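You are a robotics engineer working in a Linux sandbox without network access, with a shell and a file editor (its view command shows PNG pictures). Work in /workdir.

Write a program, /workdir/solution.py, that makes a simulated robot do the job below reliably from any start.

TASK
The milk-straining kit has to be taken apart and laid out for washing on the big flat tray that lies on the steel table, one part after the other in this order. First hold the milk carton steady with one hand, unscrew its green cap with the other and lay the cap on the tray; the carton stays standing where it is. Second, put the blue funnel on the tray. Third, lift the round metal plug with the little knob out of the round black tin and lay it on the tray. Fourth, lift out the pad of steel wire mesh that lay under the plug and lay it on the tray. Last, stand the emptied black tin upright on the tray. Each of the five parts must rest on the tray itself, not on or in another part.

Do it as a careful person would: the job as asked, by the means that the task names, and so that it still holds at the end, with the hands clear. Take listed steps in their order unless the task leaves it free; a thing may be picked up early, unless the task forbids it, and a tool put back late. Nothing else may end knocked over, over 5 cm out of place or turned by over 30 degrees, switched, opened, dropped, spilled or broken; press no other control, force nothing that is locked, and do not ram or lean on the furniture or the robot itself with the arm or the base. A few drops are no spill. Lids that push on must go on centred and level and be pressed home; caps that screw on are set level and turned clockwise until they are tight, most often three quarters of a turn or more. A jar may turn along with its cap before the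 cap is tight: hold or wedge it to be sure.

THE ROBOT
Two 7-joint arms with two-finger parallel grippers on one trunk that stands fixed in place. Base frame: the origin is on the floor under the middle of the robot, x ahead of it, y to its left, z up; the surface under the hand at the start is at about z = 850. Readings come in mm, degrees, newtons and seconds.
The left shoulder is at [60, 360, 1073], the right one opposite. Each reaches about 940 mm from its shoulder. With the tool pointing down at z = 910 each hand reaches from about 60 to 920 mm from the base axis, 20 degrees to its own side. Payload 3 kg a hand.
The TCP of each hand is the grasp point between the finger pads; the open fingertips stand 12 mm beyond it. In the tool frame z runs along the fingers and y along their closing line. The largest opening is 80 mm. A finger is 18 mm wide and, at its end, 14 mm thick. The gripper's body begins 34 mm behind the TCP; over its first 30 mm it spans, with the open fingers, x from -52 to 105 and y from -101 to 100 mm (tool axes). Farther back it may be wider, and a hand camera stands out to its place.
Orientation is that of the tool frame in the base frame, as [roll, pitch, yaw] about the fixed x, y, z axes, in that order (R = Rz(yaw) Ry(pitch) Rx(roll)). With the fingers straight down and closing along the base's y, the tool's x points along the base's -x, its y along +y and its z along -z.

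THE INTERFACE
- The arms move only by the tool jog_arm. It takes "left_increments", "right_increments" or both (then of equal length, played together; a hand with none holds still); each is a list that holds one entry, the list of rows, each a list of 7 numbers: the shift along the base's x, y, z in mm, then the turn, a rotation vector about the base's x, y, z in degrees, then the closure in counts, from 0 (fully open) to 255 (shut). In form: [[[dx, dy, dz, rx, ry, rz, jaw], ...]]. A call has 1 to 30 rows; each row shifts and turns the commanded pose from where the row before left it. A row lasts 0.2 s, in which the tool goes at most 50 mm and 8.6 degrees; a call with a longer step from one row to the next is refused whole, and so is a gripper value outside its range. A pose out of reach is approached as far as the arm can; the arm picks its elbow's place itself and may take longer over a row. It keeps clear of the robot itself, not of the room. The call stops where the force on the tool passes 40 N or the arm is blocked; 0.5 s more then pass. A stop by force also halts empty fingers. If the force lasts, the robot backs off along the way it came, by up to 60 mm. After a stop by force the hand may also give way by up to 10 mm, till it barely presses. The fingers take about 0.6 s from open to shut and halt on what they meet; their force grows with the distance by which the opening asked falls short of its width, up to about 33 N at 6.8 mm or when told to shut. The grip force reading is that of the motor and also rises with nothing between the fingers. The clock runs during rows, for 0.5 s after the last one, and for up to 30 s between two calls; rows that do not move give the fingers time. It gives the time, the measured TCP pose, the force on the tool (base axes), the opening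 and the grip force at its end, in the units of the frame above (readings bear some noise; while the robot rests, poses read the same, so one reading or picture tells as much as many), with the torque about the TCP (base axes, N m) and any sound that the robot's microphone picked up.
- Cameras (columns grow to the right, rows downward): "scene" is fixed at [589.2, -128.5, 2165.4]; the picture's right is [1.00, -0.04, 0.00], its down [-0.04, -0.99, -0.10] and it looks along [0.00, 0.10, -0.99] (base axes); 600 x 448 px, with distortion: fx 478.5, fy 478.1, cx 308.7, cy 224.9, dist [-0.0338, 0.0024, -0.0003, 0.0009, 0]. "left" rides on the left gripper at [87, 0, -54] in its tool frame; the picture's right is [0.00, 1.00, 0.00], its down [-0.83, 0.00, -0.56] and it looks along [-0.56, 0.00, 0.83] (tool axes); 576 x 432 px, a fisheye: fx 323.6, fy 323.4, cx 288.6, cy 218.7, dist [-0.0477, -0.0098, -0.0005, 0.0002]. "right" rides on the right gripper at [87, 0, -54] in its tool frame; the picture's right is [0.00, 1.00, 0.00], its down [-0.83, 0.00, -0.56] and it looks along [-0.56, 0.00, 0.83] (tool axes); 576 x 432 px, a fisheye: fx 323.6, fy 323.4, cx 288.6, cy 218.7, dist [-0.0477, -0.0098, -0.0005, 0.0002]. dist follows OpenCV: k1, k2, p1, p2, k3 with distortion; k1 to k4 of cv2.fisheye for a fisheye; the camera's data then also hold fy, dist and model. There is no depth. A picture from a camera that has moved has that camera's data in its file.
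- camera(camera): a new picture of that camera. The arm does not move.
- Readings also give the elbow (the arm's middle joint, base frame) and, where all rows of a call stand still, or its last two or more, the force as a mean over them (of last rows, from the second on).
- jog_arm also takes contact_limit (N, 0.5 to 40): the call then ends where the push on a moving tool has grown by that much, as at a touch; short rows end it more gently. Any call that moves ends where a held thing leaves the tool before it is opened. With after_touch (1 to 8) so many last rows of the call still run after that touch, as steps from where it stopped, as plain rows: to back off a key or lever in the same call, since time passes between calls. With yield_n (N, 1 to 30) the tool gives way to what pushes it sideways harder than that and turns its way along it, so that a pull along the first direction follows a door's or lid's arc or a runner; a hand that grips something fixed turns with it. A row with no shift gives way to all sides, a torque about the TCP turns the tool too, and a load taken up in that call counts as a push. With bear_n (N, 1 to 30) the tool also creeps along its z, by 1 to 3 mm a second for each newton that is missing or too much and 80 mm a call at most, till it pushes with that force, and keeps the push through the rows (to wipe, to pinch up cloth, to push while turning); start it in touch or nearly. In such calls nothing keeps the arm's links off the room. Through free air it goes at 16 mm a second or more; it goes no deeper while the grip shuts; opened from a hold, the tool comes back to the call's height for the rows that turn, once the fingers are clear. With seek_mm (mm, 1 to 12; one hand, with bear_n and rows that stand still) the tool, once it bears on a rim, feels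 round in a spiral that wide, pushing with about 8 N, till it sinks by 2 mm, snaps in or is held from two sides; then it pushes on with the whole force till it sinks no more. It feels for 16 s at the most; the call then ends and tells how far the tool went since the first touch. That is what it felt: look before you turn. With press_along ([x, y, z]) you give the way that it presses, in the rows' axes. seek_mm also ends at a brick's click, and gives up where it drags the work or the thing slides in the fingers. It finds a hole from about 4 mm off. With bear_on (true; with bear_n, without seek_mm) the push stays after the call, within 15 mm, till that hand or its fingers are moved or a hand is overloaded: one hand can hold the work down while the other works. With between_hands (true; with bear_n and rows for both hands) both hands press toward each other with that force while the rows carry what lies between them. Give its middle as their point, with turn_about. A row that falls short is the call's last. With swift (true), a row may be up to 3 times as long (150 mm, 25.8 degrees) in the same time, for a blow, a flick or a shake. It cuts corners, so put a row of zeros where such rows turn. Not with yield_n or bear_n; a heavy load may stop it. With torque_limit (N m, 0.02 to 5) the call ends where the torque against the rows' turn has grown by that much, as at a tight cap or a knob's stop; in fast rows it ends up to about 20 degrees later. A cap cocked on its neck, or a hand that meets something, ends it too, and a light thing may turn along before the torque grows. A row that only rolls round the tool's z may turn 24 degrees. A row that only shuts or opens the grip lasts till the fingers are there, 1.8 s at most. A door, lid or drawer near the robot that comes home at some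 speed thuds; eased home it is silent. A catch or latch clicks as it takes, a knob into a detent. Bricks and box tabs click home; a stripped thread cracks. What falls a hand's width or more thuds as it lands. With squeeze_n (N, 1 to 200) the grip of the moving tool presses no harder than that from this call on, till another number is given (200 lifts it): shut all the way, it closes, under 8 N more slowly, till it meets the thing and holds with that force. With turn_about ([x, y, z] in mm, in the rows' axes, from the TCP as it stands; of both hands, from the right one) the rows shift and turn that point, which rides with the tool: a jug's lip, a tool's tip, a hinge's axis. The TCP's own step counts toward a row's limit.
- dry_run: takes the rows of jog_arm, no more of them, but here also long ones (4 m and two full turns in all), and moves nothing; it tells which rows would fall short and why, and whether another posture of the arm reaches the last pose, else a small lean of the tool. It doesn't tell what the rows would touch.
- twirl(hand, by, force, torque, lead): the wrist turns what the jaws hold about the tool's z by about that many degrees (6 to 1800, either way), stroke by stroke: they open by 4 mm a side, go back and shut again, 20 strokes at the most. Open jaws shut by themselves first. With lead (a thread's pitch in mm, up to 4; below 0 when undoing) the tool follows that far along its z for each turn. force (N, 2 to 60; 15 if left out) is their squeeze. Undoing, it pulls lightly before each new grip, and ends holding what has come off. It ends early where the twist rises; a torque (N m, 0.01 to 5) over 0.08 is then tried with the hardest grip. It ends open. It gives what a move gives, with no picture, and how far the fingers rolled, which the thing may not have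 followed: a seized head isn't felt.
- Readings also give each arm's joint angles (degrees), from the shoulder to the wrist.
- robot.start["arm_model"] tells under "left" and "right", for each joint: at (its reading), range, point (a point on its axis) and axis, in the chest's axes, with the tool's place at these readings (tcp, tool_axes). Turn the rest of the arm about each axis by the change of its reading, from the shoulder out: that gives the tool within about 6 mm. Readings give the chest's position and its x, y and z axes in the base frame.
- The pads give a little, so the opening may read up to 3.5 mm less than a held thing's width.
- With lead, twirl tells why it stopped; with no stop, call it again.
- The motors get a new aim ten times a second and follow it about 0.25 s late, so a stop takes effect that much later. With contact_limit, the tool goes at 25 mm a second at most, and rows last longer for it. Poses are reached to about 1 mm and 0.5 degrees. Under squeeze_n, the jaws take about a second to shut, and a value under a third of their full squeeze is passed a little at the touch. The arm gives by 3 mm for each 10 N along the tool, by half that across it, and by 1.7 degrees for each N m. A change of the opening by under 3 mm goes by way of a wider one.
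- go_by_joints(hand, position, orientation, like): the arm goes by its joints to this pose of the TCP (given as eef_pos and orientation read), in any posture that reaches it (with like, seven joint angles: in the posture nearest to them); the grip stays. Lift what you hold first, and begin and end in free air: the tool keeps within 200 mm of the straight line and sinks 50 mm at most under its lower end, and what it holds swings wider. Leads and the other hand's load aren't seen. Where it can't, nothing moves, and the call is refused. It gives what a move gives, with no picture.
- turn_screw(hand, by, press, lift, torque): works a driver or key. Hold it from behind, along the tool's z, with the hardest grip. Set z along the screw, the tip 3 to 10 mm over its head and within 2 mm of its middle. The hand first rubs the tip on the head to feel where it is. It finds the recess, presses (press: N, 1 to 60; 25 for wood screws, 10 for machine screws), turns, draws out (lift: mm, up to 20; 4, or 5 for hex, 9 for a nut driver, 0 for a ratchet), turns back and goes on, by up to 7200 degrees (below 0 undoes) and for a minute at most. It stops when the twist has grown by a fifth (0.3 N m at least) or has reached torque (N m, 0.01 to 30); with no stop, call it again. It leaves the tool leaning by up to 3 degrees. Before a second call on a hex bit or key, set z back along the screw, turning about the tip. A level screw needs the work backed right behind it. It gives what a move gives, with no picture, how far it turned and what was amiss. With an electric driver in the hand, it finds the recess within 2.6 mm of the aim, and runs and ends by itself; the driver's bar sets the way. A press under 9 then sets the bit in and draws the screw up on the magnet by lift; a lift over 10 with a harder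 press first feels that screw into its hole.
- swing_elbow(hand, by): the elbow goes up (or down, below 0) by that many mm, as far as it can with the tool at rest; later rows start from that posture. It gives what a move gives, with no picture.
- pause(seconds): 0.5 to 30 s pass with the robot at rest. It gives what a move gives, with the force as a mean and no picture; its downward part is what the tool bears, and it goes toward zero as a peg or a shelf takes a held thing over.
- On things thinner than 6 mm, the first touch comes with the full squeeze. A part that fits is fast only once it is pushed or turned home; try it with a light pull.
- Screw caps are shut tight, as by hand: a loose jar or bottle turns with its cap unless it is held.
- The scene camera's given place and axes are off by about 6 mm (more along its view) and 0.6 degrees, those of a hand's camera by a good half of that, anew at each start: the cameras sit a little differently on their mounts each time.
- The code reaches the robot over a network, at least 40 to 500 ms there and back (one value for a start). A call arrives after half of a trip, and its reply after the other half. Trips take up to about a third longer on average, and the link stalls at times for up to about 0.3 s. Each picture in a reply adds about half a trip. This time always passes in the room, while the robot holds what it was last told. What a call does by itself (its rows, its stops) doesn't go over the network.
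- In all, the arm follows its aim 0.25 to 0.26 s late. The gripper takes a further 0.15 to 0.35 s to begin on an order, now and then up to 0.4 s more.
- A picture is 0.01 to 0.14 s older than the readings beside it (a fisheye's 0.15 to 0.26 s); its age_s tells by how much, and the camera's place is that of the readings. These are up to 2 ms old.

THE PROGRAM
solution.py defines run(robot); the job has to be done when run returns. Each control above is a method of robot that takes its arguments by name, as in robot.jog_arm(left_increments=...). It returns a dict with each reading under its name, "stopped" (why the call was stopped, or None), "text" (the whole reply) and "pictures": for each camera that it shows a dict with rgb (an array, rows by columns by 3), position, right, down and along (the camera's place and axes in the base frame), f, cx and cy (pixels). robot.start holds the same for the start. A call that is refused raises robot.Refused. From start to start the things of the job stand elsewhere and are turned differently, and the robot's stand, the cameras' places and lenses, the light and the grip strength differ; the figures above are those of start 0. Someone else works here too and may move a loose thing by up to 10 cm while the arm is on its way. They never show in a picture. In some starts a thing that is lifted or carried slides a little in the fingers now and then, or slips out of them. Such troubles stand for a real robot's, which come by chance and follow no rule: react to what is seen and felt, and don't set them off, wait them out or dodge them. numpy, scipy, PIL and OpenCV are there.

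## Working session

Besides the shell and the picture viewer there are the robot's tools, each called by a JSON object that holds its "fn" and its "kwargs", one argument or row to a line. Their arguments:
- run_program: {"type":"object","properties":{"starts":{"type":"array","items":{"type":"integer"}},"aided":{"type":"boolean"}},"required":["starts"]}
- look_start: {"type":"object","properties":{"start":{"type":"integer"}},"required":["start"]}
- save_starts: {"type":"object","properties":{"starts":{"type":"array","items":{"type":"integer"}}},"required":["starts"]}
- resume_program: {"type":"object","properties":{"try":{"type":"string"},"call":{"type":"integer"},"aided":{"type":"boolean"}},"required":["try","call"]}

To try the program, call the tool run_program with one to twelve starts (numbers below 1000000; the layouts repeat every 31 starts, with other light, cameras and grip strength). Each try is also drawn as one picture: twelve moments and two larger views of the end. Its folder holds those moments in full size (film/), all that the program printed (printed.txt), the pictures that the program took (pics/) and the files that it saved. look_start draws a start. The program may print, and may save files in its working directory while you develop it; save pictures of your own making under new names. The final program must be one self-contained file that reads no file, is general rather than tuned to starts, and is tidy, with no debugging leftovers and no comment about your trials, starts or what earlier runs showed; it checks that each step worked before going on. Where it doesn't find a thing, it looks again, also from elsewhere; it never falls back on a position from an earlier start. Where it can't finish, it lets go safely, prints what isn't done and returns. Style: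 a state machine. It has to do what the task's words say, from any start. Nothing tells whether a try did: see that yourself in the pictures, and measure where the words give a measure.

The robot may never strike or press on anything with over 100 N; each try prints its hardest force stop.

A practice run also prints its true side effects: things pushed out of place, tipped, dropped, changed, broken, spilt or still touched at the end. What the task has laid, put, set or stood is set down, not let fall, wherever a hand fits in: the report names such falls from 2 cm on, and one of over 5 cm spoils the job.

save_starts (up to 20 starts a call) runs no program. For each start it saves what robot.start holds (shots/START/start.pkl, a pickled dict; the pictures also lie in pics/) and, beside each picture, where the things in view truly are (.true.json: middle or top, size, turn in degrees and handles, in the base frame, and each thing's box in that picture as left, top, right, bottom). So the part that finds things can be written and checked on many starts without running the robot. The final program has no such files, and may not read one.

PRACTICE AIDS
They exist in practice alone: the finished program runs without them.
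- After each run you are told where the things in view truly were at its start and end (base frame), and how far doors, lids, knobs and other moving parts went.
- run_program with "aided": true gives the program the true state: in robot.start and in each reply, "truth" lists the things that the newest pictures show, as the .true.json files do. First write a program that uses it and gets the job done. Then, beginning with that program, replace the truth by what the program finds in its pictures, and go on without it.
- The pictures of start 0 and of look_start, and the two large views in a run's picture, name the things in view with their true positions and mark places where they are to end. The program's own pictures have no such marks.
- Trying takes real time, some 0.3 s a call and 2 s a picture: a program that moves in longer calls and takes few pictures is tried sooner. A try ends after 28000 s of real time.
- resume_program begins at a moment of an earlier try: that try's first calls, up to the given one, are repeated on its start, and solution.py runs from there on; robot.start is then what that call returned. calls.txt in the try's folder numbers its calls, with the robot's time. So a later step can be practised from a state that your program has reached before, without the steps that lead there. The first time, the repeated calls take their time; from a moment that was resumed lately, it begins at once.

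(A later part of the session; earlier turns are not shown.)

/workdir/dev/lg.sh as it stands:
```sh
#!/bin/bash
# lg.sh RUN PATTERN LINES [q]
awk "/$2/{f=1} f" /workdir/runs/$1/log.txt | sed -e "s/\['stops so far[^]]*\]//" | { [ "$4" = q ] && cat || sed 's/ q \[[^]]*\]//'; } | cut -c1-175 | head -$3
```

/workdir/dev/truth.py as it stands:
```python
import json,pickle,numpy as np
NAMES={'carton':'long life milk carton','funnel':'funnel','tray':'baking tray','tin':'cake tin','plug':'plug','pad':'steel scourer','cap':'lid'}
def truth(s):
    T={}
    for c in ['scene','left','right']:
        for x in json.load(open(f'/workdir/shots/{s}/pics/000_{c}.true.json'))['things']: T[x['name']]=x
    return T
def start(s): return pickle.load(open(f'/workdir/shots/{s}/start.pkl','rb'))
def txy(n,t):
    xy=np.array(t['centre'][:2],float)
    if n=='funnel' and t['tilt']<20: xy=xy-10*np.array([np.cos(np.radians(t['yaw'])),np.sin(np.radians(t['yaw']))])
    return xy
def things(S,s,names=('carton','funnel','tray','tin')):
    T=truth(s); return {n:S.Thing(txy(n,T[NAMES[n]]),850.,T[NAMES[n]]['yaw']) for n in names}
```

{"fn": "run_program", "kwargs": {
  "starts": [25,26,30,32,33,34,35,36,37,38],
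  "aided": true
}}

```text
start 25: the program ran to its end; ended at 517 s after 235 calls; force stops 0; side effects: funnel was dropped, not set down; funnel was let fall 7 cm into its place; picture: runs/022_start25/film.png
truly, at the start (base frame, mm): long life milk carton middle [319.0, 13.0, 951.0], turned 48.0 degrees; funnel middle [392.0, -181.0, 912.0], turned -133.0 degrees; baking tray middle [914.0, -38.0, 860.0], turned -171.0 degrees; plug middle [420.0, 250.0, 902.0], turned -90.0 degrees; steel scourer middle [420.0, 250.0, 871.0], turned -90.0 degrees; cake tin middle [420.0, 250.0, 887.0], turned -90.0 degrees; deep steel basin middle [502.0, -489.0, 889.0], turned -90.0 degrees; pastry brush middle [670.0, 400.0, 855.0], turned -78.0 degrees
truly, at the end (base frame, mm): long life milk carton middle [319.0, 14.0, 951.0], turned 48.0 degrees; funnel middle [660.0, -5.0, 916.0], turned -123.0 degrees; baking tray middle [913.0, -38.0, 860.0], turned -171.0 degrees; plug middle [744.0, -110.0, 867.0], turned -77.0 degrees; steel scourer middle [713.0, -202.0, 871.0], turned 103.0 degrees; cake tin middle [898.0, -87.0, 891.0], turned -126.0 degrees; deep steel basin middle [502.0, -489.0, 889.0], turned -90.0 degrees
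place (cap): the part slipped from the right hand
FELL cap [714.0, -201.0, 859.0] yaw -80.0 tilt 0
pick (cap): the cap was not where it had been
place (funnel): the part slipped from the right hand
FELL funnel [668.0, -4.0, 924.0] yaw -131.0 tilt 7
pick (funnel): the funnel was not where it had been
place (plug): the part slipped from the left hand
FELL plug [515.0, 33.0, 863.0] yaw -55.0 tilt 0
pick (plug): the plug was not where it had been
grasp (plug): the fingers did not close on the plug
place (pad): the part slipped from the right hand
FELL pad [555.0, -75.0, 867.0] yaw -137.0 tilt 0
pick (pad): the pad was not where it had been
place (tin): the part slipped from the right hand
FELL tin [851.0, 46.0, 891.0] yaw -135.0 tilt 0
pick (tin): the tin was not where it had been
confirm (tin): the tin is not seen to lie on the tray
All five parts lie on the tray.

start 26: the program ran to its end; ended at 441 s after 195 calls; force stops 0; side effects: steel scourer was dropped, not set down; picture: runs/022_start26/film.png
truly, at the start (base frame, mm): long life milk carton middle [361.0, 68.0, 951.0], turned 39.0 degrees; funnel middle [401.0, -183.0, 912.0], turned 68.0 degrees; baking tray middle [823.0, -21.0, 860.0], turned 1.0 degrees; plug middle [370.0, 250.0, 902.0], turned -90.0 degrees; steel scourer middle [370.0, 250.0, 871.0], turned -90.0 degrees; cake tin middle [370.0, 250.0, 887.0], turned -90.0 degrees; lid middle [361.0, 68.0, 1051.0], turned 39.0 degrees; pastry brush middle [620.0, 400.0, 855.0], turned -78.0 degrees
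truly, at the end (base frame, mm): long life milk carton middle [361.0, 68.0, 951.0], turned 39.0 degrees; funnel middle [658.0, -92.0, 879.0], turned -45.0 degrees; baking tray middle [823.0, -21.0, 860.0], turned 1.0 degrees; plug middle [780.0, 93.0, 867.0], turned 151.0 degrees; steel scourer middle [613.0, 78.0, 871.0], turned -98.0 degrees; cake tin middle [370.0, 250.0, 887.0], turned -90.0 degrees; deep steel basin middle [452.0, -490.0, 889.0], turned -90.0 degrees
place (cap): the part slipped from the right hand
FELL cap [601.0, 36.0, 859.0] yaw -137.0 tilt 0
pick (cap): the cap was not where it had been
place (funnel): the part slipped from the right hand
FELL funnel [299.0, -116.0, 875.0] yaw 80.0 tilt 113
pick (funnel): the funnel was not where it had been
place (plug): the part slipped from the left hand
FELL plug [374.0, 248.0, 902.0] yaw -90.0 tilt 0
pick (plug): the plug was not where it had been
place (pad): the part slipped from the left hand
FELL pad [580.0, 103.0, 871.0] yaw -98.0 tilt 0
hover (tin): no clear way for the right hand
Not laid on the tray: tin

start 30: the program ran to its end; ended at 604 s after 296 calls; force stops 0; side effects: sink drain1 plug was dropped, not set down; milk/cap was dropped, not set down; cake tin was dropped, not set down; cake tin was let fall 7 cm into its place; picture: runs/022_start30/film.png
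truly, at the start (base frame, mm): long life milk carton middle [467.0, -35.0, 951.0], turned -31.0 degrees; funnel middle [439.0, -267.0, 912.0], turned 148.0 degrees; baking tray middle [750.0, -110.0, 860.0], turned -90.0 degrees; plug middle [370.0, 150.0, 902.0], turned -90.0 degrees; steel scourer middle [370.0, 150.0, 871.0], turned -90.0 degrees; cake tin middle [370.0, 150.0, 887.0], turned -90.0 degrees; lid middle [467.0, -35.0, 1051.0], turned -31.0 degrees; pastry brush middle [620.0, 300.0, 855.0], turned -78.0 degrees
truly, at the end (base frame, mm): long life milk carton middle [467.0, -35.0, 951.0], turned -31.0 degrees; funnel middle [817.0, -277.0, 916.0], turned 152.0 degrees; baking tray middle [750.0, -110.0, 860.0], turned -90.0 degrees; plug middle [645.0, -319.0, 867.0], turned -123.0 degrees; steel scourer middle [652.0, -118.0, 871.0], turned -84.0 degrees; cake tin middle [605.0, 128.0, 907.0], turned -51.0 degrees; deep steel basin middle [452.0, -590.0, 889.0], turned -90.0 degrees
place (cap): the part slipped from the left hand
FELL cap [522.0, 83.0, 855.0] yaw 141.0 tilt 0
pick (cap): the cap was not where it had been
place (funnel): the part slipped from the right hand
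FELL funnel [679.0, -279.0, 916.0] yaw 151.0 tilt 0
pick (funnel): the funnel was not where it had been
place (plug): the part slipped from the left hand
FELL plug [621.0, 3.0, 867.0] yaw -94.0 tilt 0
pick (plug): the plug was not where it had been
place (pad): the part slipped from the left hand
FELL pad [425.0, 135.0, 871.0] yaw -72.0 tilt 0
place (tin): the part slipped from the left hand
FELL tin [608.0, 125.0, 907.0] yaw -53.0 tilt 0
pick (tin): the tin was not where it had been
grasp (tin): the fingers met something over the tin
Not laid on the tray: tin

start 32: the program ran to its end; ended at 211 s after 103 calls; force stops 3, the hardest at 40 N; side effects: none; picture: runs/022_start32/film.png
truly, at the start (base frame, mm): long life milk carton middle [413.0, -45.0, 951.0], turned -152.0 degrees; funnel middle [378.0, -234.0, 912.0], turned -110.0 degrees; baking tray middle [804.0, -208.0, 860.0], turned -3.0 degrees; plug middle [420.0, 150.0, 902.0], turned -90.0 degrees; steel scourer middle [420.0, 150.0, 871.0], turned -90.0 degrees; cake tin middle [420.0, 150.0, 887.0], turned -90.0 degrees; lid middle [413.0, -45.0, 1051.0], turned -152.0 degrees; pastry brush middle [670.0, 300.0, 855.0], turned -78.0 degrees
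truly, at the end (base frame, mm): long life milk carton middle [413.0, -45.0, 951.0], turned -152.0 degrees; funnel middle [378.0, -234.0, 912.0], turned -110.0 degrees; baking tray middle [804.0, -208.0, 860.0], turned -3.0 degrees; plug middle [420.0, 150.0, 902.0], turned -90.0 degrees; steel scourer middle [420.0, 150.0, 871.0], turned -90.0 degrees; cake tin middle [420.0, 150.0, 887.0], turned -90.0 degrees; deep steel basin middle [502.0, -589.0, 889.0], turned -90.0 degrees
place (cap): the part slipped from the right hand
FELL cap [449.0, -120.0, 855.0] yaw 34.0 tilt 0
pick (cap): the cap was not where it had been
hover (cap): the right arm was stopped: stopped in row 12 (right hand): the force on the tool passed its limit at 40 N (the readings are from after the stop); the commanded pose is now the measured one
grasp (cap): the fingers met something over the cap
hover (cap): neither hand can bring the cap to the tray
hover (cap): the right arm was stopped: stopped in row 8 (right hand): the force on the tool passed its limit at 40 N (the readings are from after the stop); the commanded pose is now the measured one
Not laid on the tray: cap, funnel, plug, pad, tin

start 33: the program ran to its end; ended at 518 s after 208 calls; force stops 0; side effects: none; picture: runs/022_start33/film.png
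truly, at the start (base frame, mm): long life milk carton middle [485.0, -154.0, 951.0], turned 163.0 degrees; funnel middle [314.0, -240.0, 912.0], turned -83.0 degrees; baking tray middle [750.0, -60.0, 860.0], turned -90.0 degrees; plug middle [370.0, 200.0, 902.0], turned -90.0 degrees; steel scourer middle [370.0, 200.0, 871.0], turned -90.0 degrees; cake tin middle [370.0, 200.0, 887.0], turned -90.0 degrees; lid middle [485.0, -154.0, 1051.0], turned 163.0 degrees
truly, at the end (base frame, mm): long life milk carton middle [485.0, -154.0, 951.0], turned 163.0 degrees; funnel middle [790.0, 102.0, 916.0], turned -87.0 degrees; baking tray middle [750.0, -60.0, 860.0], turned -90.0 degrees; plug middle [641.0, 11.0, 867.0], turned -107.0 degrees; steel scourer middle [632.0, 93.0, 871.0], turned -86.0 degrees; cake tin middle [772.0, -176.0, 891.0], turned 130.0 degrees; deep steel basin middle [452.0, -540.0, 889.0], turned -90.0 degrees
place (cap): the part slipped from the left hand
FELL cap [501.0, 78.0, 855.0] yaw 173.0 tilt 0
pick (cap): the cap was not where it had been
place (funnel): the part slipped from the left hand
FELL funnel [365.0, -23.0, 912.0] yaw -82.0 tilt 0
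pick (funnel): the funnel was not where it had been
place (plug): the part slipped from the left hand
FELL plug [590.0, 34.0, 867.0] yaw -96.0 tilt 0
pick (plug): the plug was not where it had been
place (pad): the part slipped from the left hand
FELL pad [365.0, 184.0, 871.0] yaw -91.0 tilt 0
pick (pad): the pad was not where it had been
place (tin): the part slipped from the left hand
FELL tin [724.0, -122.0, 891.0] yaw 150.0 tilt 0
pick (tin): the tin was not where it had been
All five parts lie on the tray.

start 34: the program ran to its end; ended at 229 s after 86 calls; force stops 0; side effects: none; picture: runs/022_start34/film.png
truly, at the start (base frame, mm): long life milk carton middle [318.0, -73.0, 951.0], turned 19.0 degrees; funnel middle [337.0, -244.0, 912.0], turned -109.0 degrees; baking tray middle [848.0, -47.0, 860.0], turned -10.0 degrees; plug middle [370.0, 250.0, 902.0], turned -90.0 degrees; steel scourer middle [370.0, 250.0, 871.0], turned -90.0 degrees; cake tin middle [370.0, 250.0, 887.0], turned -90.0 degrees; lid middle [318.0, -73.0, 1051.0], turned 19.0 degrees; deep steel basin middle [452.0, -490.0, 889.0], turned -90.0 degrees
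truly, at the end (base frame, mm): long life milk carton middle [318.0, -74.0, 951.0], turned 19.0 degrees; funnel middle [337.0, -244.0, 912.0], turned -109.0 degrees; baking tray middle [848.0, -47.0, 860.0], turned -10.0 degrees; plug middle [370.0, 250.0, 902.0], turned -90.0 degrees; steel scourer middle [370.0, 250.0, 871.0], turned -90.0 degrees; cake tin middle [370.0, 250.0, 887.0], turned -90.0 degrees; lid middle [381.0, -520.0, 933.0], turned -157.0 degrees; deep steel basin middle [452.0, -490.0, 889.0], turned -90.0 degrees
place (cap): the part slipped from the right hand
FELL cap [381.0, -520.0, 933.0] yaw -157.0 tilt 0
pick (cap): the cap was not where it had been
hover (cap): the cap has moved
Not laid on the tray: cap, funnel, plug, pad, tin

start 35: the program ran to its end; ended at 169 s after 62 calls; force stops 0; side effects: none; picture: runs/022_start35/film.png
truly, at the start (base frame, mm): long life milk carton middle [347.0, -96.0, 951.0], turned 0.0 degrees; funnel middle [341.0, -235.0, 912.0], turned 45.0 degrees; baking tray middle [750.0, -60.0, 860.0], turned -90.0 degrees; plug middle [370.0, 200.0, 902.0], turned -90.0 degrees; steel scourer middle [370.0, 200.0, 871.0], turned -90.0 degrees; cake tin middle [370.0, 200.0, 887.0], turned -90.0 degrees; lid middle [347.0, -96.0, 1051.0], turned 0.0 degrees; pastry brush middle [620.0, 350.0, 855.0], turned -78.0 degrees
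truly, at the end (base frame, mm): long life milk carton middle [347.0, -98.0, 951.0], turned -1.0 degrees; funnel middle [341.0, -235.0, 912.0], turned 45.0 degrees; baking tray middle [750.0, -60.0, 860.0], turned -90.0 degrees; plug middle [370.0, 200.0, 902.0], turned -90.0 degrees; steel scourer middle [370.0, 200.0, 871.0], turned -90.0 degrees; cake tin middle [370.0, 200.0, 887.0], turned -90.0 degrees; deep steel basin middle [452.0, -540.0, 889.0], turned -90.0 degrees
place (cap): the part slipped from the right hand
FELL cap [595.0, -310.0, 859.0] yaw -10.0 tilt 0
pick (cap): the cap was not where it had been
hover (cap): neither hand can bring the cap to the tray
Not laid on the tray: cap, funnel, plug, pad, tin

start 36: the program ran to its end; ended at 265 s after 109 calls; force stops 0; side effects: none; picture: runs/022_start36/film.png
truly, at the start (base frame, mm): long life milk carton middle [349.0, -191.0, 951.0], turned -169.0 degrees; funnel middle [486.0, -318.0, 912.0], turned -92.0 degrees; baking tray middle [930.0, -229.0, 860.0], turned 91.0 degrees; plug middle [420.0, 150.0, 902.0], turned -90.0 degrees; steel scourer middle [420.0, 150.0, 871.0], turned -90.0 degrees; cake tin middle [420.0, 150.0, 887.0], turned -90.0 degrees; lid middle [349.0, -191.0, 1051.0], turned -169.0 degrees
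truly, at the end (base frame, mm): long life milk carton middle [349.0, -191.0, 951.0], turned -169.0 degrees; funnel middle [835.0, -439.0, 916.0], turned -88.0 degrees; baking tray middle [930.0, -229.0, 860.0], turned 91.0 degrees; plug middle [420.0, 150.0, 902.0], turned -90.0 degrees; steel scourer middle [420.0, 150.0, 871.0], turned -90.0 degrees; cake tin middle [420.0, 150.0, 887.0], turned -90.0 degrees; deep steel basin middle [502.0, -589.0, 889.0], turned -90.0 degrees
place (cap): the part slipped from the right hand
FELL cap [305.0, -473.0, 855.0] yaw -68.0 tilt 180
pick (cap): the cap was not where it had been
hover (funnel): the funnel has moved
place (funnel): the part slipped from the right hand
FELL funnel [424.0, -323.0, 912.0] yaw -91.0 tilt 0
pick (plug): the right arm fell short
Not laid on the tray: plug, pad, tin

start 37: the program ran to its end; ended at 461 s after 206 calls; force stops 0; side effects: sink drain1 plug was dropped, not set down; plug was let fall 7 cm into its place; picture: runs/022_start37/film.png
truly, at the start (base frame, mm): long life milk carton middle [425.0, -138.0, 951.0], turned -95.0 degrees; funnel middle [427.0, -324.0, 912.0], turned 0.0 degrees; baking tray middle [800.0, -60.0, 860.0], turned -90.0 degrees; plug middle [420.0, 200.0, 902.0], turned -90.0 degrees; steel scourer middle [420.0, 200.0, 871.0], turned -90.0 degrees; cake tin middle [420.0, 200.0, 887.0], turned -90.0 degrees; lid middle [425.0, -138.0, 1051.0], turned -95.0 degrees; pastry brush middle [670.0, 350.0, 855.0], turned -78.0 degrees
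truly, at the end (base frame, mm): 
place (cap): the part slipped from the right hand
FELL cap [576.0, -234.0, 855.0] yaw 79.0 tilt 0
pick (cap): the cap was not where it had been
place (funnel): the part slipped from the right hand
FELL funnel [506.0, -355.0, 914.0] yaw 2.0 tilt 2
pick (funnel): the funnel was not where it had been
place (plug): the part slipped from the left hand
place (pad): the part slipped from the left hand
pick (pad): the pad was not where it had been
hover (tin): the tin has moved
place (tin): the part slipped from the left hand
pick (tin): the tin was not where it had been
FELL tin [847.0, 73.0, 891.0] yaw 1.0 tilt 0
All five parts lie on the tray.

start 38: the program ran to its end; ended at 494 s after 180 calls; force stops 0; side effects: none; picture: runs/022_start38/film.png
truly, at the start (base frame, mm): long life milk carton middle [462.0, 36.0, 951.0], turned 160.0 degrees; funnel middle [362.0, -173.0, 912.0], turned 13.0 degrees; baking tray middle [916.0, -54.0, 860.0], turned 172.0 degrees; plug middle [370.0, 250.0, 902.0], turned -90.0 degrees; steel scourer middle [370.0, 250.0, 871.0], turned -90.0 degrees; cake tin middle [370.0, 250.0, 887.0], turned -90.0 degrees; lid middle [462.0, 36.0, 1051.0], turned 160.0 degrees; pastry brush middle [620.0, 400.0, 855.0], turned -78.0 degrees
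truly, at the end (base frame, mm): long life milk carton middle [462.0, 36.0, 951.0], turned 160.0 degrees; funnel middle [696.0, -131.0, 916.0], turned 4.0 degrees; baking tray middle [916.0, -54.0, 860.0], turned 172.0 degrees; plug middle [697.0, 106.0, 867.0], turned -81.0 degrees; steel scourer middle [669.0, 56.0, 875.0], turned -87.0 degrees; cake tin middle [370.0, 250.0, 887.0], turned -90.0 degrees; deep steel basin middle [452.0, -490.0, 889.0], turned -90.0 degrees
place (cap): the part slipped from the left hand
FELL cap [529.0, 327.0, 855.0] yaw -30.0 tilt 0
place (funnel): the part slipped from the right hand
FELL funnel [671.0, -144.0, 924.0] yaw 10.0 tilt 7
place (plug): the part slipped from the left hand
FELL plug [392.0, 240.0, 902.0] yaw -89.0 tilt 0
pick (plug): the plug was not where it had been
place (pad): the part slipped from the left hand
FELL pad [669.0, 56.0, 875.0] yaw -87.0 tilt 8
pick (pad): the pad was not where it had been
hover (pad): neither hand can bring the pad to the tray
grasp (pad): the fingers met something over the pad
Not laid on the tray: pad, tin
```

```bash
cd /workdir; dev/lg.sh 022_start26 "STATE pick tin" 14 q; echo; dev/lg.sh 022_start36 "STATE pick plug" 10 q; echo;  dev/lg.sh 022_start32 "FELL" 70 q | grep -v "fit "; echo;  dev/lg.sh 022_start35 "FELL" 24 q
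```

```text
STATE pick tin cpu 29
  169 t=388.5 jog22 l [ 380.6  520.  1299.5] F [ 0.2  1.5 -0.1] w 80.0 0.1 q [-62 -38  18 119  23  97 -85]  
  170 t=393.9 jog23 r [ 434.7  236.7 1120.4] F [ 0.3  0.3 -0.1] w 80.1 0.0 q [ 25  45  51  59 -15  92  79]  
       fit carton 0.45 seen 0.84 z 850 err [ 2.  -8.8]
       fit tin 0.71 seen 1.00 z 850 err [2.4 1.4]
     see tin 0.71 seen 1.00 [372.4 251.4] z 850 yaw 0.0  err [2.4 1.4] 
STATE hover tin cpu 30
hover (tin): no clear way for the right hand
STATE recover tin cpu 31
STATE pick tin cpu 31
  172 t=397.4 jog5 r [ 437.4  236.8 1122.2] F [ 1.   0.2 -0.3] w 80.1 0.1 q [ 25  45  50  58 -16  93  78]  
       fit carton 0.45 seen 0.87 z 850 err [ 0.5 -5.2]
       fit tin 0.70 seen 1.00 z 850 err [2.5 1.4]
     see tin 0.70 seen 1.00 [372.5 251.4] z 850 yaw 0.0  err [2.5 1.4] 

STATE pick plug cpu 21
  96 t=241.2 jog24 r [ 547.4   18.2 1109.8] F [-0.3  0.4  0.2] w 79.6 0.1 q [164 -54 -90  85 -57 105 -16]  ['right hand out of reach, approached as far as the arm can: row 16 
pick (plug): the right arm fell short
STATE recover plug cpu 22
STATE pick plug cpu 22
  97 t=242.8 jog10 r [ 547.3   18.3 1109.8] F [ 0.3 -0.2  0.1] w 79.6 0.0 q [164 -54 -90  85 -57 105 -15]  ['right hand out of reach, approached as far as the arm can: row 1 (
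pick (plug): the right arm fell short
STATE recover plug cpu 23
STATE pick plug cpu 23
  98 t=244.4 jog10 r [ 547.4   18.3 1109.9] F [-0.1 -1.2 -0.1] w 79.6 0.1 q [164 -54 -90  85 -57 105 -15]  ['right hand out of reach, approached as far as the arm can: row 1 (

FELL cap [449.0, -120.0, 855.0] yaw 34.0 tilt 0
     see cap 0.59 seen 1.00 [ 448.5 -119.6] z 850 yaw 0.0  err [-0.5  0.4] 
pick (cap): the cap was not where it had been
STATE recover cap cpu 7
STATE pick cap cpu 7
  42 t=109.6 jog6 r [ 493.1  -70.3 1121.5] F [-0.2  0.3 -0.2] w 79.8 0.1 q [ 16   5  20 102  -5  91 -10]  
     see carton 0.61 seen 1.00 [411.5 -41.8] z 850 yaw 28.0  err [-1.5  3.2] 0.0
     see cap 0.61 seen 1.00 [ 448.1 -119.5] z 850 yaw 0.0  err [-0.9  0.5] 
STATE hover cap cpu 7
  44 t=113.7 jog14 r [ 448.  -119.   993.9] F [-1.2 -1.6  1.8] w 79.8 0.1 q [ 18 -10  14 142   4  48 -63] stopped in row 12 (right hand): the force on the tool passed its limi
hover (cap): the right arm was stopped: stopped in row 12 (right hand): the force on the tool passed its limit at 40 N (the readings are from after the stop); the commanded po
STATE recover cap cpu 8
  45 t=115.2 jog5 r [ 447.4 -118.8 1053.4] F [ 0.3 -0.5 -1. ] w 79.8 0.0 q [ 18 -15  14 137   4  57 -63]  
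STATE pick cap cpu 8
  46 t=118.7 jog8 r [ 446.5  -53.5 1120.8] F [ 0.1 -0.1  0.4] w 79.8 0.1 q [ 20  -5  23 115 -12  82 -46]  
     see carton 0.63 seen 0.98 [412.  -41.8] z 850 yaw 26.5  err [-1.   3.2] -1.5
     see tin 0.54 seen 0.89 [421.8 142.7] z 850 yaw 0.0  err [ 1.8 -7.3] 
     see cap 0.62 seen 1.00 [ 449.2 -119.5] z 850 yaw 0.0  err [0.2 0.5] 
STATE hover cap cpu 10
  48 t=122.5 jog10 r [ 450.2 -119.6  966.2] F [ 1.1 -0.6  0.2] w 79.8 0.1 q [ 17  -6  14 143   3  44 -62]  
     see cap 0.63 seen 1.00 [ 449.  -119.2] z 850 yaw 0.0  err [-0.   0.8] 
STATE grasp cap cpu 11
  50 t=124.3 jog5 r [ 448.  -120.2  955.6] F [ 1.2 -0.8  0.4] w 55.9 0.2 q [ 17  -6  14 144   2  42 -61]  
  51 t=125.3 jog24 r [ 448.7 -120.4  955.3] F [ 0.6 -0.8  0.2] w 55.9 0.1 q [ 17  -6  14 144   2  42 -61] stopped in row 2 (right hand): the force on the tool changed by as mu
  52 t=126.8 jog7 r [ 448.  -120.2  953.1] F [ 0.9 -1.3 -0.3] w 55.9 0.1 q [ 17  -5  14 144   2  41 -61] stopped in row 5 (right hand): the force on the tool changed by as muc
  53 t=127.8 jog2 r [ 448.1 -120.5  955.2] F [ 0.7 -1.3 -0.7] w 55.9 0.0 q [ 17  -6  14 144   2  42 -61]  
grasp (cap): the fingers met something over the cap
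STATE recover cap cpu 11
  54 t=129.3 jog5 r [ 448.4 -119.3 1015.1] F [ 0.6 -0.3  0.9] w 55.9 0.0 q [ 18 -12  14 140   4  51 -63]  
STATE pick cap cpu 11
  55 t=133.0 jog9 r [ 447.2  -54.3 1122.2] F [-0.8 -0.3 -0.3] w 80.0 0.0 q [ 20  -4  23 114 -12  82 -46]  
     see carton 0.62 seen 0.98 [412.1 -42. ] z 850 yaw 26.5  err [-0.9  3. ] -1.5
     see tin 0.51 seen 0.89 [424.2 142.2] z 850 yaw 0.0  err [ 4.2 -7.8] 
     see cap 0.63 seen 1.00 [ 449.2 -119.5] z 850 yaw 0.0  err [0.2 0.5] 
STATE hover cap cpu 12
hover (cap): neither hand can bring the cap to the tray
STATE recover cap cpu 13
STATE pick cap cpu 13
  57 t=135.7 jog5 r [ 447.1  -53.2 1121.4] F [0.2 0.3 0. ] w 80.0 0.0 q [ 20  -4  23 114 -12  82 -46]  
     see carton 0.62 seen 0.98 [411.9 -41.7] z 850 yaw 26.5  err [-1.1  3.3] -1.5
     see tin 0.51 seen 0.88 [421.5 140.6] z 850 yaw 0.0  err [ 1.5 -9.4] 
     see cap 0.62 seen 1.00 [ 449.  -119.2] z 850 yaw 0.0  err [-0.   0.8] 
STATE hover cap cpu 14
hover (cap): neither hand can bring the cap to the tray
STATE recover cap cpu 14
STATE pick cap cpu 14
  59 t=138.4 jog5 r [ 446.9  -53.2 1122.2] F [-0.5 -0.2  0.4] w 80.0 0.0 q [ 20  -5  23 115 -12  82 -46]  
     see carton 0.63 seen 0.98 [411.8 -41.7] z 850 yaw 26.5  err [-1.2  3.3] -1.5

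FELL cap [595.0, -310.0, 859.0] yaw -10.0 tilt 0
       fit cap 0.59 seen 1.00 z 854 err [-2.3 -1.5]
       fit cap 0.40 seen 1.00 z 854 err [-2.2 -0.8]
     see cap 0.59 seen 1.00 [ 592.7 -311.5] z 854 yaw 0.0  err [-2.3 -1.5] 
pick (cap): the cap was not where it had been
STATE recover cap cpu 7
STATE pick cap cpu 7
  43 t=138.6 jog6 r [ 647.5 -272.5 1122. ] F [0. 0. 0.] w 80.0 0.1 q [ 144  -30 -118   84  -30  100   -9]  
       fit cap 0.60 seen 1.00 z 854 err [-2.4 -1.5]
       fit cap 0.38 seen 1.00 z 854 err [-4.4 -1.3]
     see cap 0.60 seen 1.00 [ 592.6 -311.5] z 854 yaw 0.0  err [-2.4 -1.5] 
STATE hover cap cpu 8
hover (cap): neither hand can bring the cap to the tray
STATE recover cap cpu 8
STATE pick cap cpu 8
  45 t=141.6 jog5 r [ 646.2 -273.2 1123. ] F [ 0.1 -0.3 -0.5] w 80.0 0.1 q [ 144  -30 -118   84  -29  100   -9]  
       fit cap 0.62 seen 1.00 z 854 err [-2.6 -1.5]
       fit cap 0.38 seen 1.00 z 854 err [-4.8 -1.4]
     see cap 0.62 seen 1.00 [ 592.4 -311.5] z 854 yaw 0.0  err [-2.6 -1.5] 
STATE hover cap cpu 9
hover (cap): neither hand can bring the cap to the tray
STATE recover cap cpu 9
STATE pick cap cpu 9
  47 t=144.6 jog5 r [ 646.8 -273.1 1121. ] F [ 0.3  0.4 -0.1] w 80.0 0.1 q [ 144  -30 -118   84  -29   99   -9]  
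```

```bash
cd /workdir; grep -h -A14 "FELL plug" runs/022_start25/log.txt | grep -v " t=" | cut -c1-120; echo; grep -h "tipped" runs/022_*/log.txt | cut -c1-120 | head -20; echo; grep "see \(cap\|plug\)\|moved \(cap\|plug\)\|FELL\|STATE place\|STATE conf" runs/022_start30/log.txt | cut -c1-110 | head -40; echo;  dev/lg.sh 022_start38 "FELL pad" 32 | grep -v "fit "
```

```text
FELL plug [515.0, 33.0, 863.0] yaw -55.0 tilt 0
       fit carton 0.15 seen 0.53 z 850 err [124.2  91.3]
       fit plug 0.58 seen 1.00 z 850 err [-0.9 -1.9]
       fit plug 0.53 seen 1.00 z 850 err [-1.7 -3.7]
     see plug 0.58 seen 1.00 [514.1  31.1] z 850 yaw 0.0  err [-0.9 -1.9] 
pick (plug): the plug was not where it had been
STATE recover plug cpu 20
STATE pick plug cpu 20
       fit carton 0.16 seen 0.69 z 850 err [118.8 109.1]
       fit tin 0.60 seen 0.90 z 850 err [ 3.7 -6.2]
     see tin 0.60 seen 0.90 [423.7 243.8] z 850 yaw 0.0  err [ 3.7 -6.2] 
       fit plug 0.54 seen 1.00 z 850 err [-2.2 -0.6]
       fit plug 0.56 seen 1.00 z 850 err [-1.   1.9]
     see plug 0.54 seen 1.00 [512.8  32.4] z 850 yaw 0.0  err [-2.2 -0.6] 

     see funnel 0.25 seen 1.00 [371.9 -93.5] z 850 yaw 34.0 tipped err [72.9 22.5] 
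     see funnel 0.65 seen 1.00 [ 320.8 -116. ] z 850 yaw -168.0 tipped err [21.8  0. ] 
     see funnel 0.69 seen 1.00 [ 318.6 -118. ] z 850 yaw -168.0 tipped err [19.6 -2. ] 
     see funnel 0.67 seen 1.00 [ 321.6 -118.7] z 850 yaw -168.0 tipped err [22.6 -2.7] 
     see funnel 0.66 seen 1.00 [ 321.7 -118.6] z 850 yaw -168.0 tipped err [22.7 -2.6] 
     see funnel 0.62 seen 1.00 [ 645.1 -108.6] z 854 yaw 67.0 tipped err [-12.9 -16.6] 
     see plug 0.37 seen 1.00 [486.1 157.3] z 850 yaw 179.0 tipped err [112.1 -90.7] 
     see plug 0.60 seen 0.64 [384.1 259.8] z 850 yaw -138.0 tipped err [-236.9  256.8] 
     see plug 0.31 seen 1.00 [499.  177.2] z 850 yaw -320.0 tipped err [-122.   174.2] 
     see plug 0.50 seen 1.00 [623.4   5.8] z 854 yaw 100.0 tipped err [2.4 2.8] 
     see plug 0.56 seen 1.00 [593.9  34.5] z 854 yaw 165.0 tipped err [3.9 0.5] 
     see plug 0.70 seen 0.46 [391.3 239.9] z 854 yaw -203.0 tipped err [-0.7 -0.1] 

   TRUTH moved cap [467.0, -35.0, 1051.0] -> [467.0, -35.0, 1059.0] yaw -112.0 tilt 0
STATE place cap cpu 4
FELL cap [522.0, 83.0, 855.0] yaw 141.0 tilt 0
     see cap 0.58 seen 1.00 [520.4  81.9] z 850 yaw 0.0  err [-1.6 -1.1] 
     see cap 0.59 seen 1.00 [521.6  83.1] z 850 yaw 0.0  err [-0.4  0.1] 
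     see cap 0.59 seen 1.00 [521.4  83.9] z 850 yaw 0.0  err [-0.6  0.9] 
STATE place cap cpu 9
STATE confirm cap cpu 10
     see cap 0.58 seen 1.00 [632.7 101.5] z 854 yaw 0.0  err [0.7 0.5] 
STATE place funnel cpu 12
FELL funnel [679.0, -279.0, 916.0] yaw 151.0 tilt 0
STATE place funnel cpu 15
STATE confirm funnel cpu 16
     see plug 0.91 seen 1.00 [370.1 150.2] z 889 yaw 0.0  err [0.1 0.2] 
     see plug 0.78 seen 1.00 [369.8 149.8] z 889 yaw 0.0  err [-0.2 -0.2] 
STATE place plug cpu 18
FELL plug [621.0, 3.0, 867.0] yaw -94.0 tilt 0
     see plug 0.43 seen 1.00 [617.    8.5] z 854 yaw 0.0  err [-4.   5.5] 
     see plug 0.43 seen 1.00 [617.    8.5] z 854 yaw 0.0  err [-4.   5.5] 
     see plug 0.60 seen 0.64 [384.1 259.8] z 850 yaw -138.0 tipped err [-236.9  256.8] 
     see plug 0.31 seen 1.00 [499.  177.2] z 850 yaw -320.0 tipped err [-122.   174.2] 
     see plug 0.35 seen 1.00 [371.6 165.8] z 889 yaw -113.0  err [-249.4  162.8] 
     see plug 0.57 seen 1.00 [619.4   1.8] z 850 yaw 0.0  err [-1.6 -1.2] 
     see plug 0.50 seen 1.00 [623.4   5.8] z 854 yaw 100.0 tipped err [2.4 2.8] 
     see plug 0.51 seen 1.00 [619.2   0.6] z 854 yaw 100.0  err [-1.8 -2.4] 
     see plug 0.65 seen 1.00 [624.1   1. ] z 854 yaw 100.0  err [ 3.1 -2. ] 
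STATE place plug cpu 27
STATE confirm plug cpu 28
     see plug 0.55 seen 1.00 [ 647.2 -322.6] z 854 yaw 0.0  err [ 2.2 -3.6] 
STATE place pad cpu 31
FELL pad [425.0, 135.0, 871.0] yaw -72.0 tilt 0
STATE place pad cpu 34
STATE confirm pad cpu 35
STATE place tin cpu 36
FELL tin [608.0, 125.0, 907.0] yaw -53.0 tilt 0

FELL pad [669.0, 56.0, 875.0] yaw -87.0 tilt 8
     see pad 0.70 seen 0.69 [672.1  58.2] z 854 yaw 0.0  err [3.1 2.2] 
pick (pad): the pad was not where it had been
STATE recover pad cpu 25
STATE pick pad cpu 25
  148 t=392.8 jog6 l [ 641.6   -1.9 1122. ] F [-0.2 -0.4  0.3] w 79.5 0.2  
     see pad 0.68 seen 0.69 [672.8  57.7] z 854 yaw 0.0  err [3.8 1.7] 
STATE hover pad cpu 25
hover (pad): neither hand can bring the pad to the tray
STATE recover pad cpu 26
STATE pick pad cpu 26
  150 t=399.1 jog19 l [ 379.6  518.8 1298.4] F [-0.2  0.4  0.9] w 79.5 0.0  
  151 t=404.5 jog21 r [ 636.3  112.8 1121.9] F [ 0.2  0.2 -0.1] w 80.0 0.1  
     see carton 0.52 seen 1.00 [454.4  33.4] z 850 yaw -20.5  err [-7.6 -2.6] -0.5
     see pad 0.60 seen 0.71 [676.2  53.2] z 854 yaw 0.0  err [ 7.2 -2.8] 
STATE hover pad cpu 26
hover (pad): neither hand can bring the pad to the tray
STATE recover pad cpu 27
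STATE pick pad cpu 27
  153 t=410.8 jog21 r [ 379.9 -519.1 1298.9] F [ 0.7  0.6 -0.6] w 80.0 0.0  
  154 t=415.7 jog19 l [ 663.2  -10.7 1120.7] F [0.4 0.1 0. ] w 79.5 0.0  
     see pad 0.65 seen 0.69 [673.   57.5] z 854 yaw 0.0  err [4.  1.5] 
STATE hover pad cpu 27
hover (pad): neither hand can bring the pad to the tray
```

```bash
cd /workdir; dev/lg.sh 022_start30 "STATE place plug cpu 27" 14 | grep -v "fit "; echo; dev/lg.sh 022_start30 "STATE place cap cpu 9" 10| grep -v "fit "; echo; dev/lg.sh 022_start26 "FELL pad" 34 | grep -v "fit \|STATE"; echo; dev/lg.sh 022_start37 "STATE place plug" 40 | grep -v "fit \|STATE"
```

```text
STATE place plug cpu 27
  129 t=303.0 jog17 r [ 644.5 -317.6  906.8] F [-0.1  0.2 -0.8] w 20.0 27.7  
  131 t=307.3 jog30 r [ 644.  -318.3  875.5] F [-0.6 -0.8 -0.5] w 20.0 28.4 stopped in row 18 (right hand): the force on the tool changed by as much as was asked; the 
  132 t=308.3 jog6 r [ 645.5 -317.6  875.6] F [ 0.3  0.4 -0.3] w 20.0 27.3 stopped in row 2 (right hand): the force on the tool changed by as much as was asked; the  
  133 t=309.3 jog2 r [ 643.5 -318.1  875.8] F [0.7 0.1 1.2] w 20.0 27.8  
  134 t=310.4 jog1 r [ 642.7 -318.2  875.8] F [-0.4 -0.7  0.8] w 50.4 0.1  
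  135 t=312.0 jog5 r [ 643.3 -317.8  936.1] F [-0.4 -0.3  0.5] w 50.4 0.1  
STATE confirm plug cpu 28
  136 t=313.2 jog1 r [ 643.3 -317.9  936.1] F [ 0.5  0.6 -0.1] w 80.0 0.0  
     see plug 0.55 seen 1.00 [ 647.2 -322.6] z 854 yaw 0.0  err [ 2.2 -3.6] 
STATE pick pad cpu 28
  138 t=319.4 jog24 r [ 381.5 -520.9 1300.6] F [-0.9 -0.1  0.3] w 80.0 0.2  

STATE place cap cpu 9
  51 t=136.5 jog19 l [632.1 100.3 902. ] F [ 0.7 -0.4 -1. ] w 26.5 20.7  
  53 t=140.8 jog30 l [632.  101.  869.3] F [-0.1  0.8  0.4] w 26.5 21.0 stopped in row 18 (left hand): the force on the tool changed by as much as was asked; the  
  54 t=142.0 jog7 l [632.2 100.9 869.2] F [ 0.5 -0.7  0.5] w 26.5 20.7 stopped in row 3 (left hand): the force on the tool changed by as much as was asked; the c 
  55 t=143.0 jog2 l [632.3 100.9 869.2] F [ 0.  -0.4 -0.1] w 26.5 20.8  
  56 t=144.1 jog1 l [632.3 100.9 869.2] F [-0.2 -0.8  0.9] w 56.7 0.0  
  57 t=145.7 jog5 l [632.2 101.2 929.7] F [ 1.2  0.1 -0.1] w 56.7 0.1  
STATE confirm cap cpu 10
  58 t=146.8 jog1 l [632.3 101.2 929.6] F [0.8 0.9 0.3] w 80.2 0.1  

FELL pad [580.0, 103.0, 871.0] yaw -98.0 tilt 0
     see pad 0.63 seen 1.00 [582.7 104.7] z 854 yaw 0.0  err [2.7 1.7] 
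  156 t=362.6 jog11 l [582.9 105.8 965.1] F [-0.5  0.1 -0.1] w 80.2 0.1  
     see pad 0.82 seen 1.00 [581.4 102.3] z 854 yaw 0.0  err [ 1.4 -0.7] 
  158 t=364.4 jog5 l [583.  103.4 955.2] F [-0.1 -0.7 -0.4] w 80.2 0.0  
  159 t=369.7 jog23 l [581.9 106.8 869.9] F [-0.8 -0.4  0.3] w 80.2 0.0  
  160 t=371.5 jog1 l [581.7 106.  869.8] F [-0.1  0.  -0.2] w 42.4 32.1  
  161 t=373.0 jog4 l [582.1 106.3 895.2] F [-0.2  0.6 -0.1] w 38.1 38.7  
  162 t=375.4 jog7 l [614.1  81.7 898. ] F [-0.5  0.6  0.2] w 38.1 39.0  
  164 t=378.8 jog12 l [615.9  81.2 879. ] F [-0.1 -0.7 -0.9] w 38.1 37.8  
   TRUTH moved pad [614.0, 79.0, 881.0] -> [613.0, 78.0, 871.0] yaw -98.0 tilt 0
  165 t=380.2 jog1 l [616.   81.2 879. ] F [-0.5  0.9  0.1] w 80.0 0.0  
  166 t=381.9 jog5 l [615.6  81.4 938.3] F [ 0.1  0.7 -0.3] w 80.0 0.3  
  167 t=382.7 jog1 l [615.6  81.3 938.1] F [0.8 0.1 0.3] w 80.0 0.1  
     see pad 0.85 seen 1.00 [613.1  77.4] z 854 yaw 0.0  err [ 0.1 -0.6] 
  169 t=388.5 jog22 l [ 380.6  520.  1299.5] F [ 0.2  1.5 -0.1] w 80.0 0.1  
  170 t=393.9 jog23 r [ 434.7  236.7 1120.4] F [ 0.3  0.3 -0.1] w 80.1 0.0  
     see tin 0.71 seen 1.00 [372.4 251.4] z 850 yaw 0.0  err [2.4 1.4] 
hover (tin): no clear way for the right hand

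  101 t=244.6 jog1 l [671.3 150.5 914.3] F [-0.6 -0.4 -0.1] w 0.1 0.0 DROP: the held thing left the tool 
place (plug): the part slipped from the left hand
  102 t=245.6 jog1 l [671.3 150.5 914.3] F [-0.2 -0.3  0.7] w 0.1 0.0  
  103 t=246.9 jog1 l [671.3 150.5 914.3] F [-0.4  0.2  0. ] w 49.9 0.0  
  104 t=248.6 jog5 l [671.4 151.7 975.7] F [-0.9  0.6 -0.2] w 49.9 0.1  
  105 t=252.4 jog11 l [ 698.7   91.3 1121.9] F [-0.3  0.4 -0.4] w 79.9 0.1  
     see plug 0.55 seen 1.00 [642.8 155.9] z 854 yaw 0.0  err [222.8 -44.1] 
  107 t=257.9 jog18 l [643.3 154.8 964.2] F [-0.1  0.6 -1. ] w 79.9 0.0  
     see plug 0.57 seen 1.00 [638.2 152.7] z 854 yaw 0.0  err [218.2 -47.3] 
  109 t=260.2 jog5 l [642.6 157.2 954.3] F [-1.1  0.7 -0.3] w 49.8 0.0  
  110 t=265.1 jog21 l [643.1 154.6 876.1] F [0.9 0.5 0.8] w 49.8 0.0  
  111 t=267.0 jog1 l [643.1 154.6 876.1] F [-0.4 -0.1 -0.2] w 19.2 29.9  
  112 t=268.6 jog4 l [643.  155.4 901.4] F [-0.1  0.2  0.3] w 19.2 29.8  
  113 t=271.5 jog9 l [680.  148.9 904.9] F [-0.1 -0.2 -0.7] w 19.2 29.9  
  115 t=276.1 jog28 l [680.  149.2 876. ] F [ 0.3 -0.2  0.5] w 19.2 29.6 stopped in row 17 (left hand): the force on the tool changed by as much as was asked; the  
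  116 t=277.3 jog6 l [680.  149.2 876. ] F [ 0.5 -0.4 -0.6] w 19.2 30.0 stopped in row 3 (left hand): the force on the tool changed by as much as was asked; the c 
  117 t=278.4 jog2 l [680.  149.2 876. ] F [ 0.1 -0.3 -0.2] w 19.2 29.3  
  118 t=279.7 jog1 l [680.  149.2 876.1] F [ 0.   0.  -0.5] w 50.0 0.1  
  119 t=281.5 jog5 l [680.1 148.8 937. ] F [-0.1  0.2  0.6] w 50.0 0.0  
  120 t=282.8 jog1 l [680.1 148.8 936.9] F [-0.9  0.4  0.5] w 80.1 0.0  
     see plug 0.61 seen 1.00 [673.4 146.8] z 854 yaw 0.0  err [253.4 -53.2] 
  122 t=287.4 jog14 l [ 473.9  239.  1120.4] F [ 0.2 -0.3  0.2] w 80.1 0.1  
     see tin 0.77 seen 1.00 [421.1 199.4] z 850 yaw 0.0  err [ 1.1 -0.6] 
```

```bash
cd /workdir; dev/lg.sh 022_start25 "FELL plug" 40 | grep -v "fit " | tail -22; cat dev/t_hold.py | head -30; cat dev/t_lay.py | head -40
```

```text
  108 t=245.8 jog6 l [ 579.3   41.4 1121.6] F [-0.7  0.2  0.8] w 80.1 0.0  
     see tin 0.60 seen 0.90 [423.7 243.8] z 850 yaw 0.0  err [ 3.7 -6.2] 
     see plug 0.54 seen 1.00 [512.8  32.4] z 850 yaw 0.0  err [-2.2 -0.6] 
STATE hover plug cpu 21
  110 t=249.5 jog10 l [513.   32.7 965.1] F [ 0.8  0.1 -1.1] w 80.1 0.0  
     see plug 0.54 seen 1.00 [514.1  33.3] z 850 yaw 0.0  err [-0.9  0.3] 
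STATE grasp plug cpu 22
  112 t=251.5 jog5 l [513.2  32.6 955.1] F [-0.2 -0.9 -0.7] w 49.9 0.1  
   TRUTH moved plug [515.0, 33.0, 863.0] -> [538.0, 82.0, 863.0] yaw -54.0 tilt 0
  113 t=256.5 jog22 l [512.9  32.7 872.8] F [-0.1  0.2  0.1] w 49.9 0.0  
  114 t=258.3 jog1 l [512.9  32.6 872.9] F [ 0.7  0.1 -0.3] w 0.0 25.7  
grasp (plug): the fingers did not close on the plug
STATE recover plug cpu 22
  115 t=259.6 jog1 l [512.9  32.6 872.8] F [ 0.7 -0.5  0.9] w 49.9 0.0  
  116 t=261.2 jog5 l [512.2  32.1 932.6] F [-0.5  0.5  0.8] w 49.9 0.0  
STATE pick plug cpu 22
  117 t=264.7 jog10 l [ 579.1   25.9 1122.4] F [-0.5 -0.2 -0.2] w 80.0 0.1  
     see plug 0.60 seen 1.00 [536.9  82.4] z 850 yaw 0.0  err [-1.1  0.4] 
pick (plug): the plug was not where it had been
STATE recover plug cpu 23
STATE pick plug cpu 23
  119 t=270.1 jog18 l [ 379.3  520.  1299.8] F [0.5 0.2 0.5] w 80.0 0.1  
import sys,time; sys.path[:0]=['/workdir/dev','/tmp']
import lib as S, numpy as np
from truth import *
np.set_printoptions(precision=0,suppress=True,linewidth=170)
for s in range(31):
    st=start(s); arms={h:S.Arm(st,h) for h in S.HANDS}; th=things(S,s); t=time.time()
    H=S.plan_holds(arms,th); h=H[0]
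    print(s,th['carton'].xy,th['carton'].yaw,f'{time.time()-t:.1f}s',h.hand,round(h.score),'head',round(float(S.bearing(h.axes[:,2]))),h.tcp[2],h.joints,[(x.hand[0],round(x.score)) for x in H[1:7]])
import sys,time; sys.path[:0]=['/workdir/dev','/tmp']
import lib as S, numpy as np
from truth import *
np.set_printoptions(precision=0,suppress=True,linewidth=170)
for s in range(31):
    st=start(s); arms={h:S.Arm(st,h) for h in S.HANDS}; th=things(S,s); t=time.time()
    out=[]
    for turner in S.HANDS:
        hands={'cap':[turner]}
        for p in S.PARTS[1:]: hands[p]=S.able_hands(arms,th.get(p,th['tin']))
        spots,c=S.plan_layout(arms,th,hands,[]); out.append(round(c,1))
    H=S.plan_holds(arms,th)
    best={h:max([round(x.score) for x in H if x.hand!=h],default=None) for h in S.HANDS}
    print(s,'tray',th['tray'].xy,round(th['tray'].yaw),'carton',th['carton'].xy,'cost by turner L,R',out,'hold score by turner',best,{p:''.join(h[0] for h in v) for p,v in hands.items() if p in('funnel','tin')})
```

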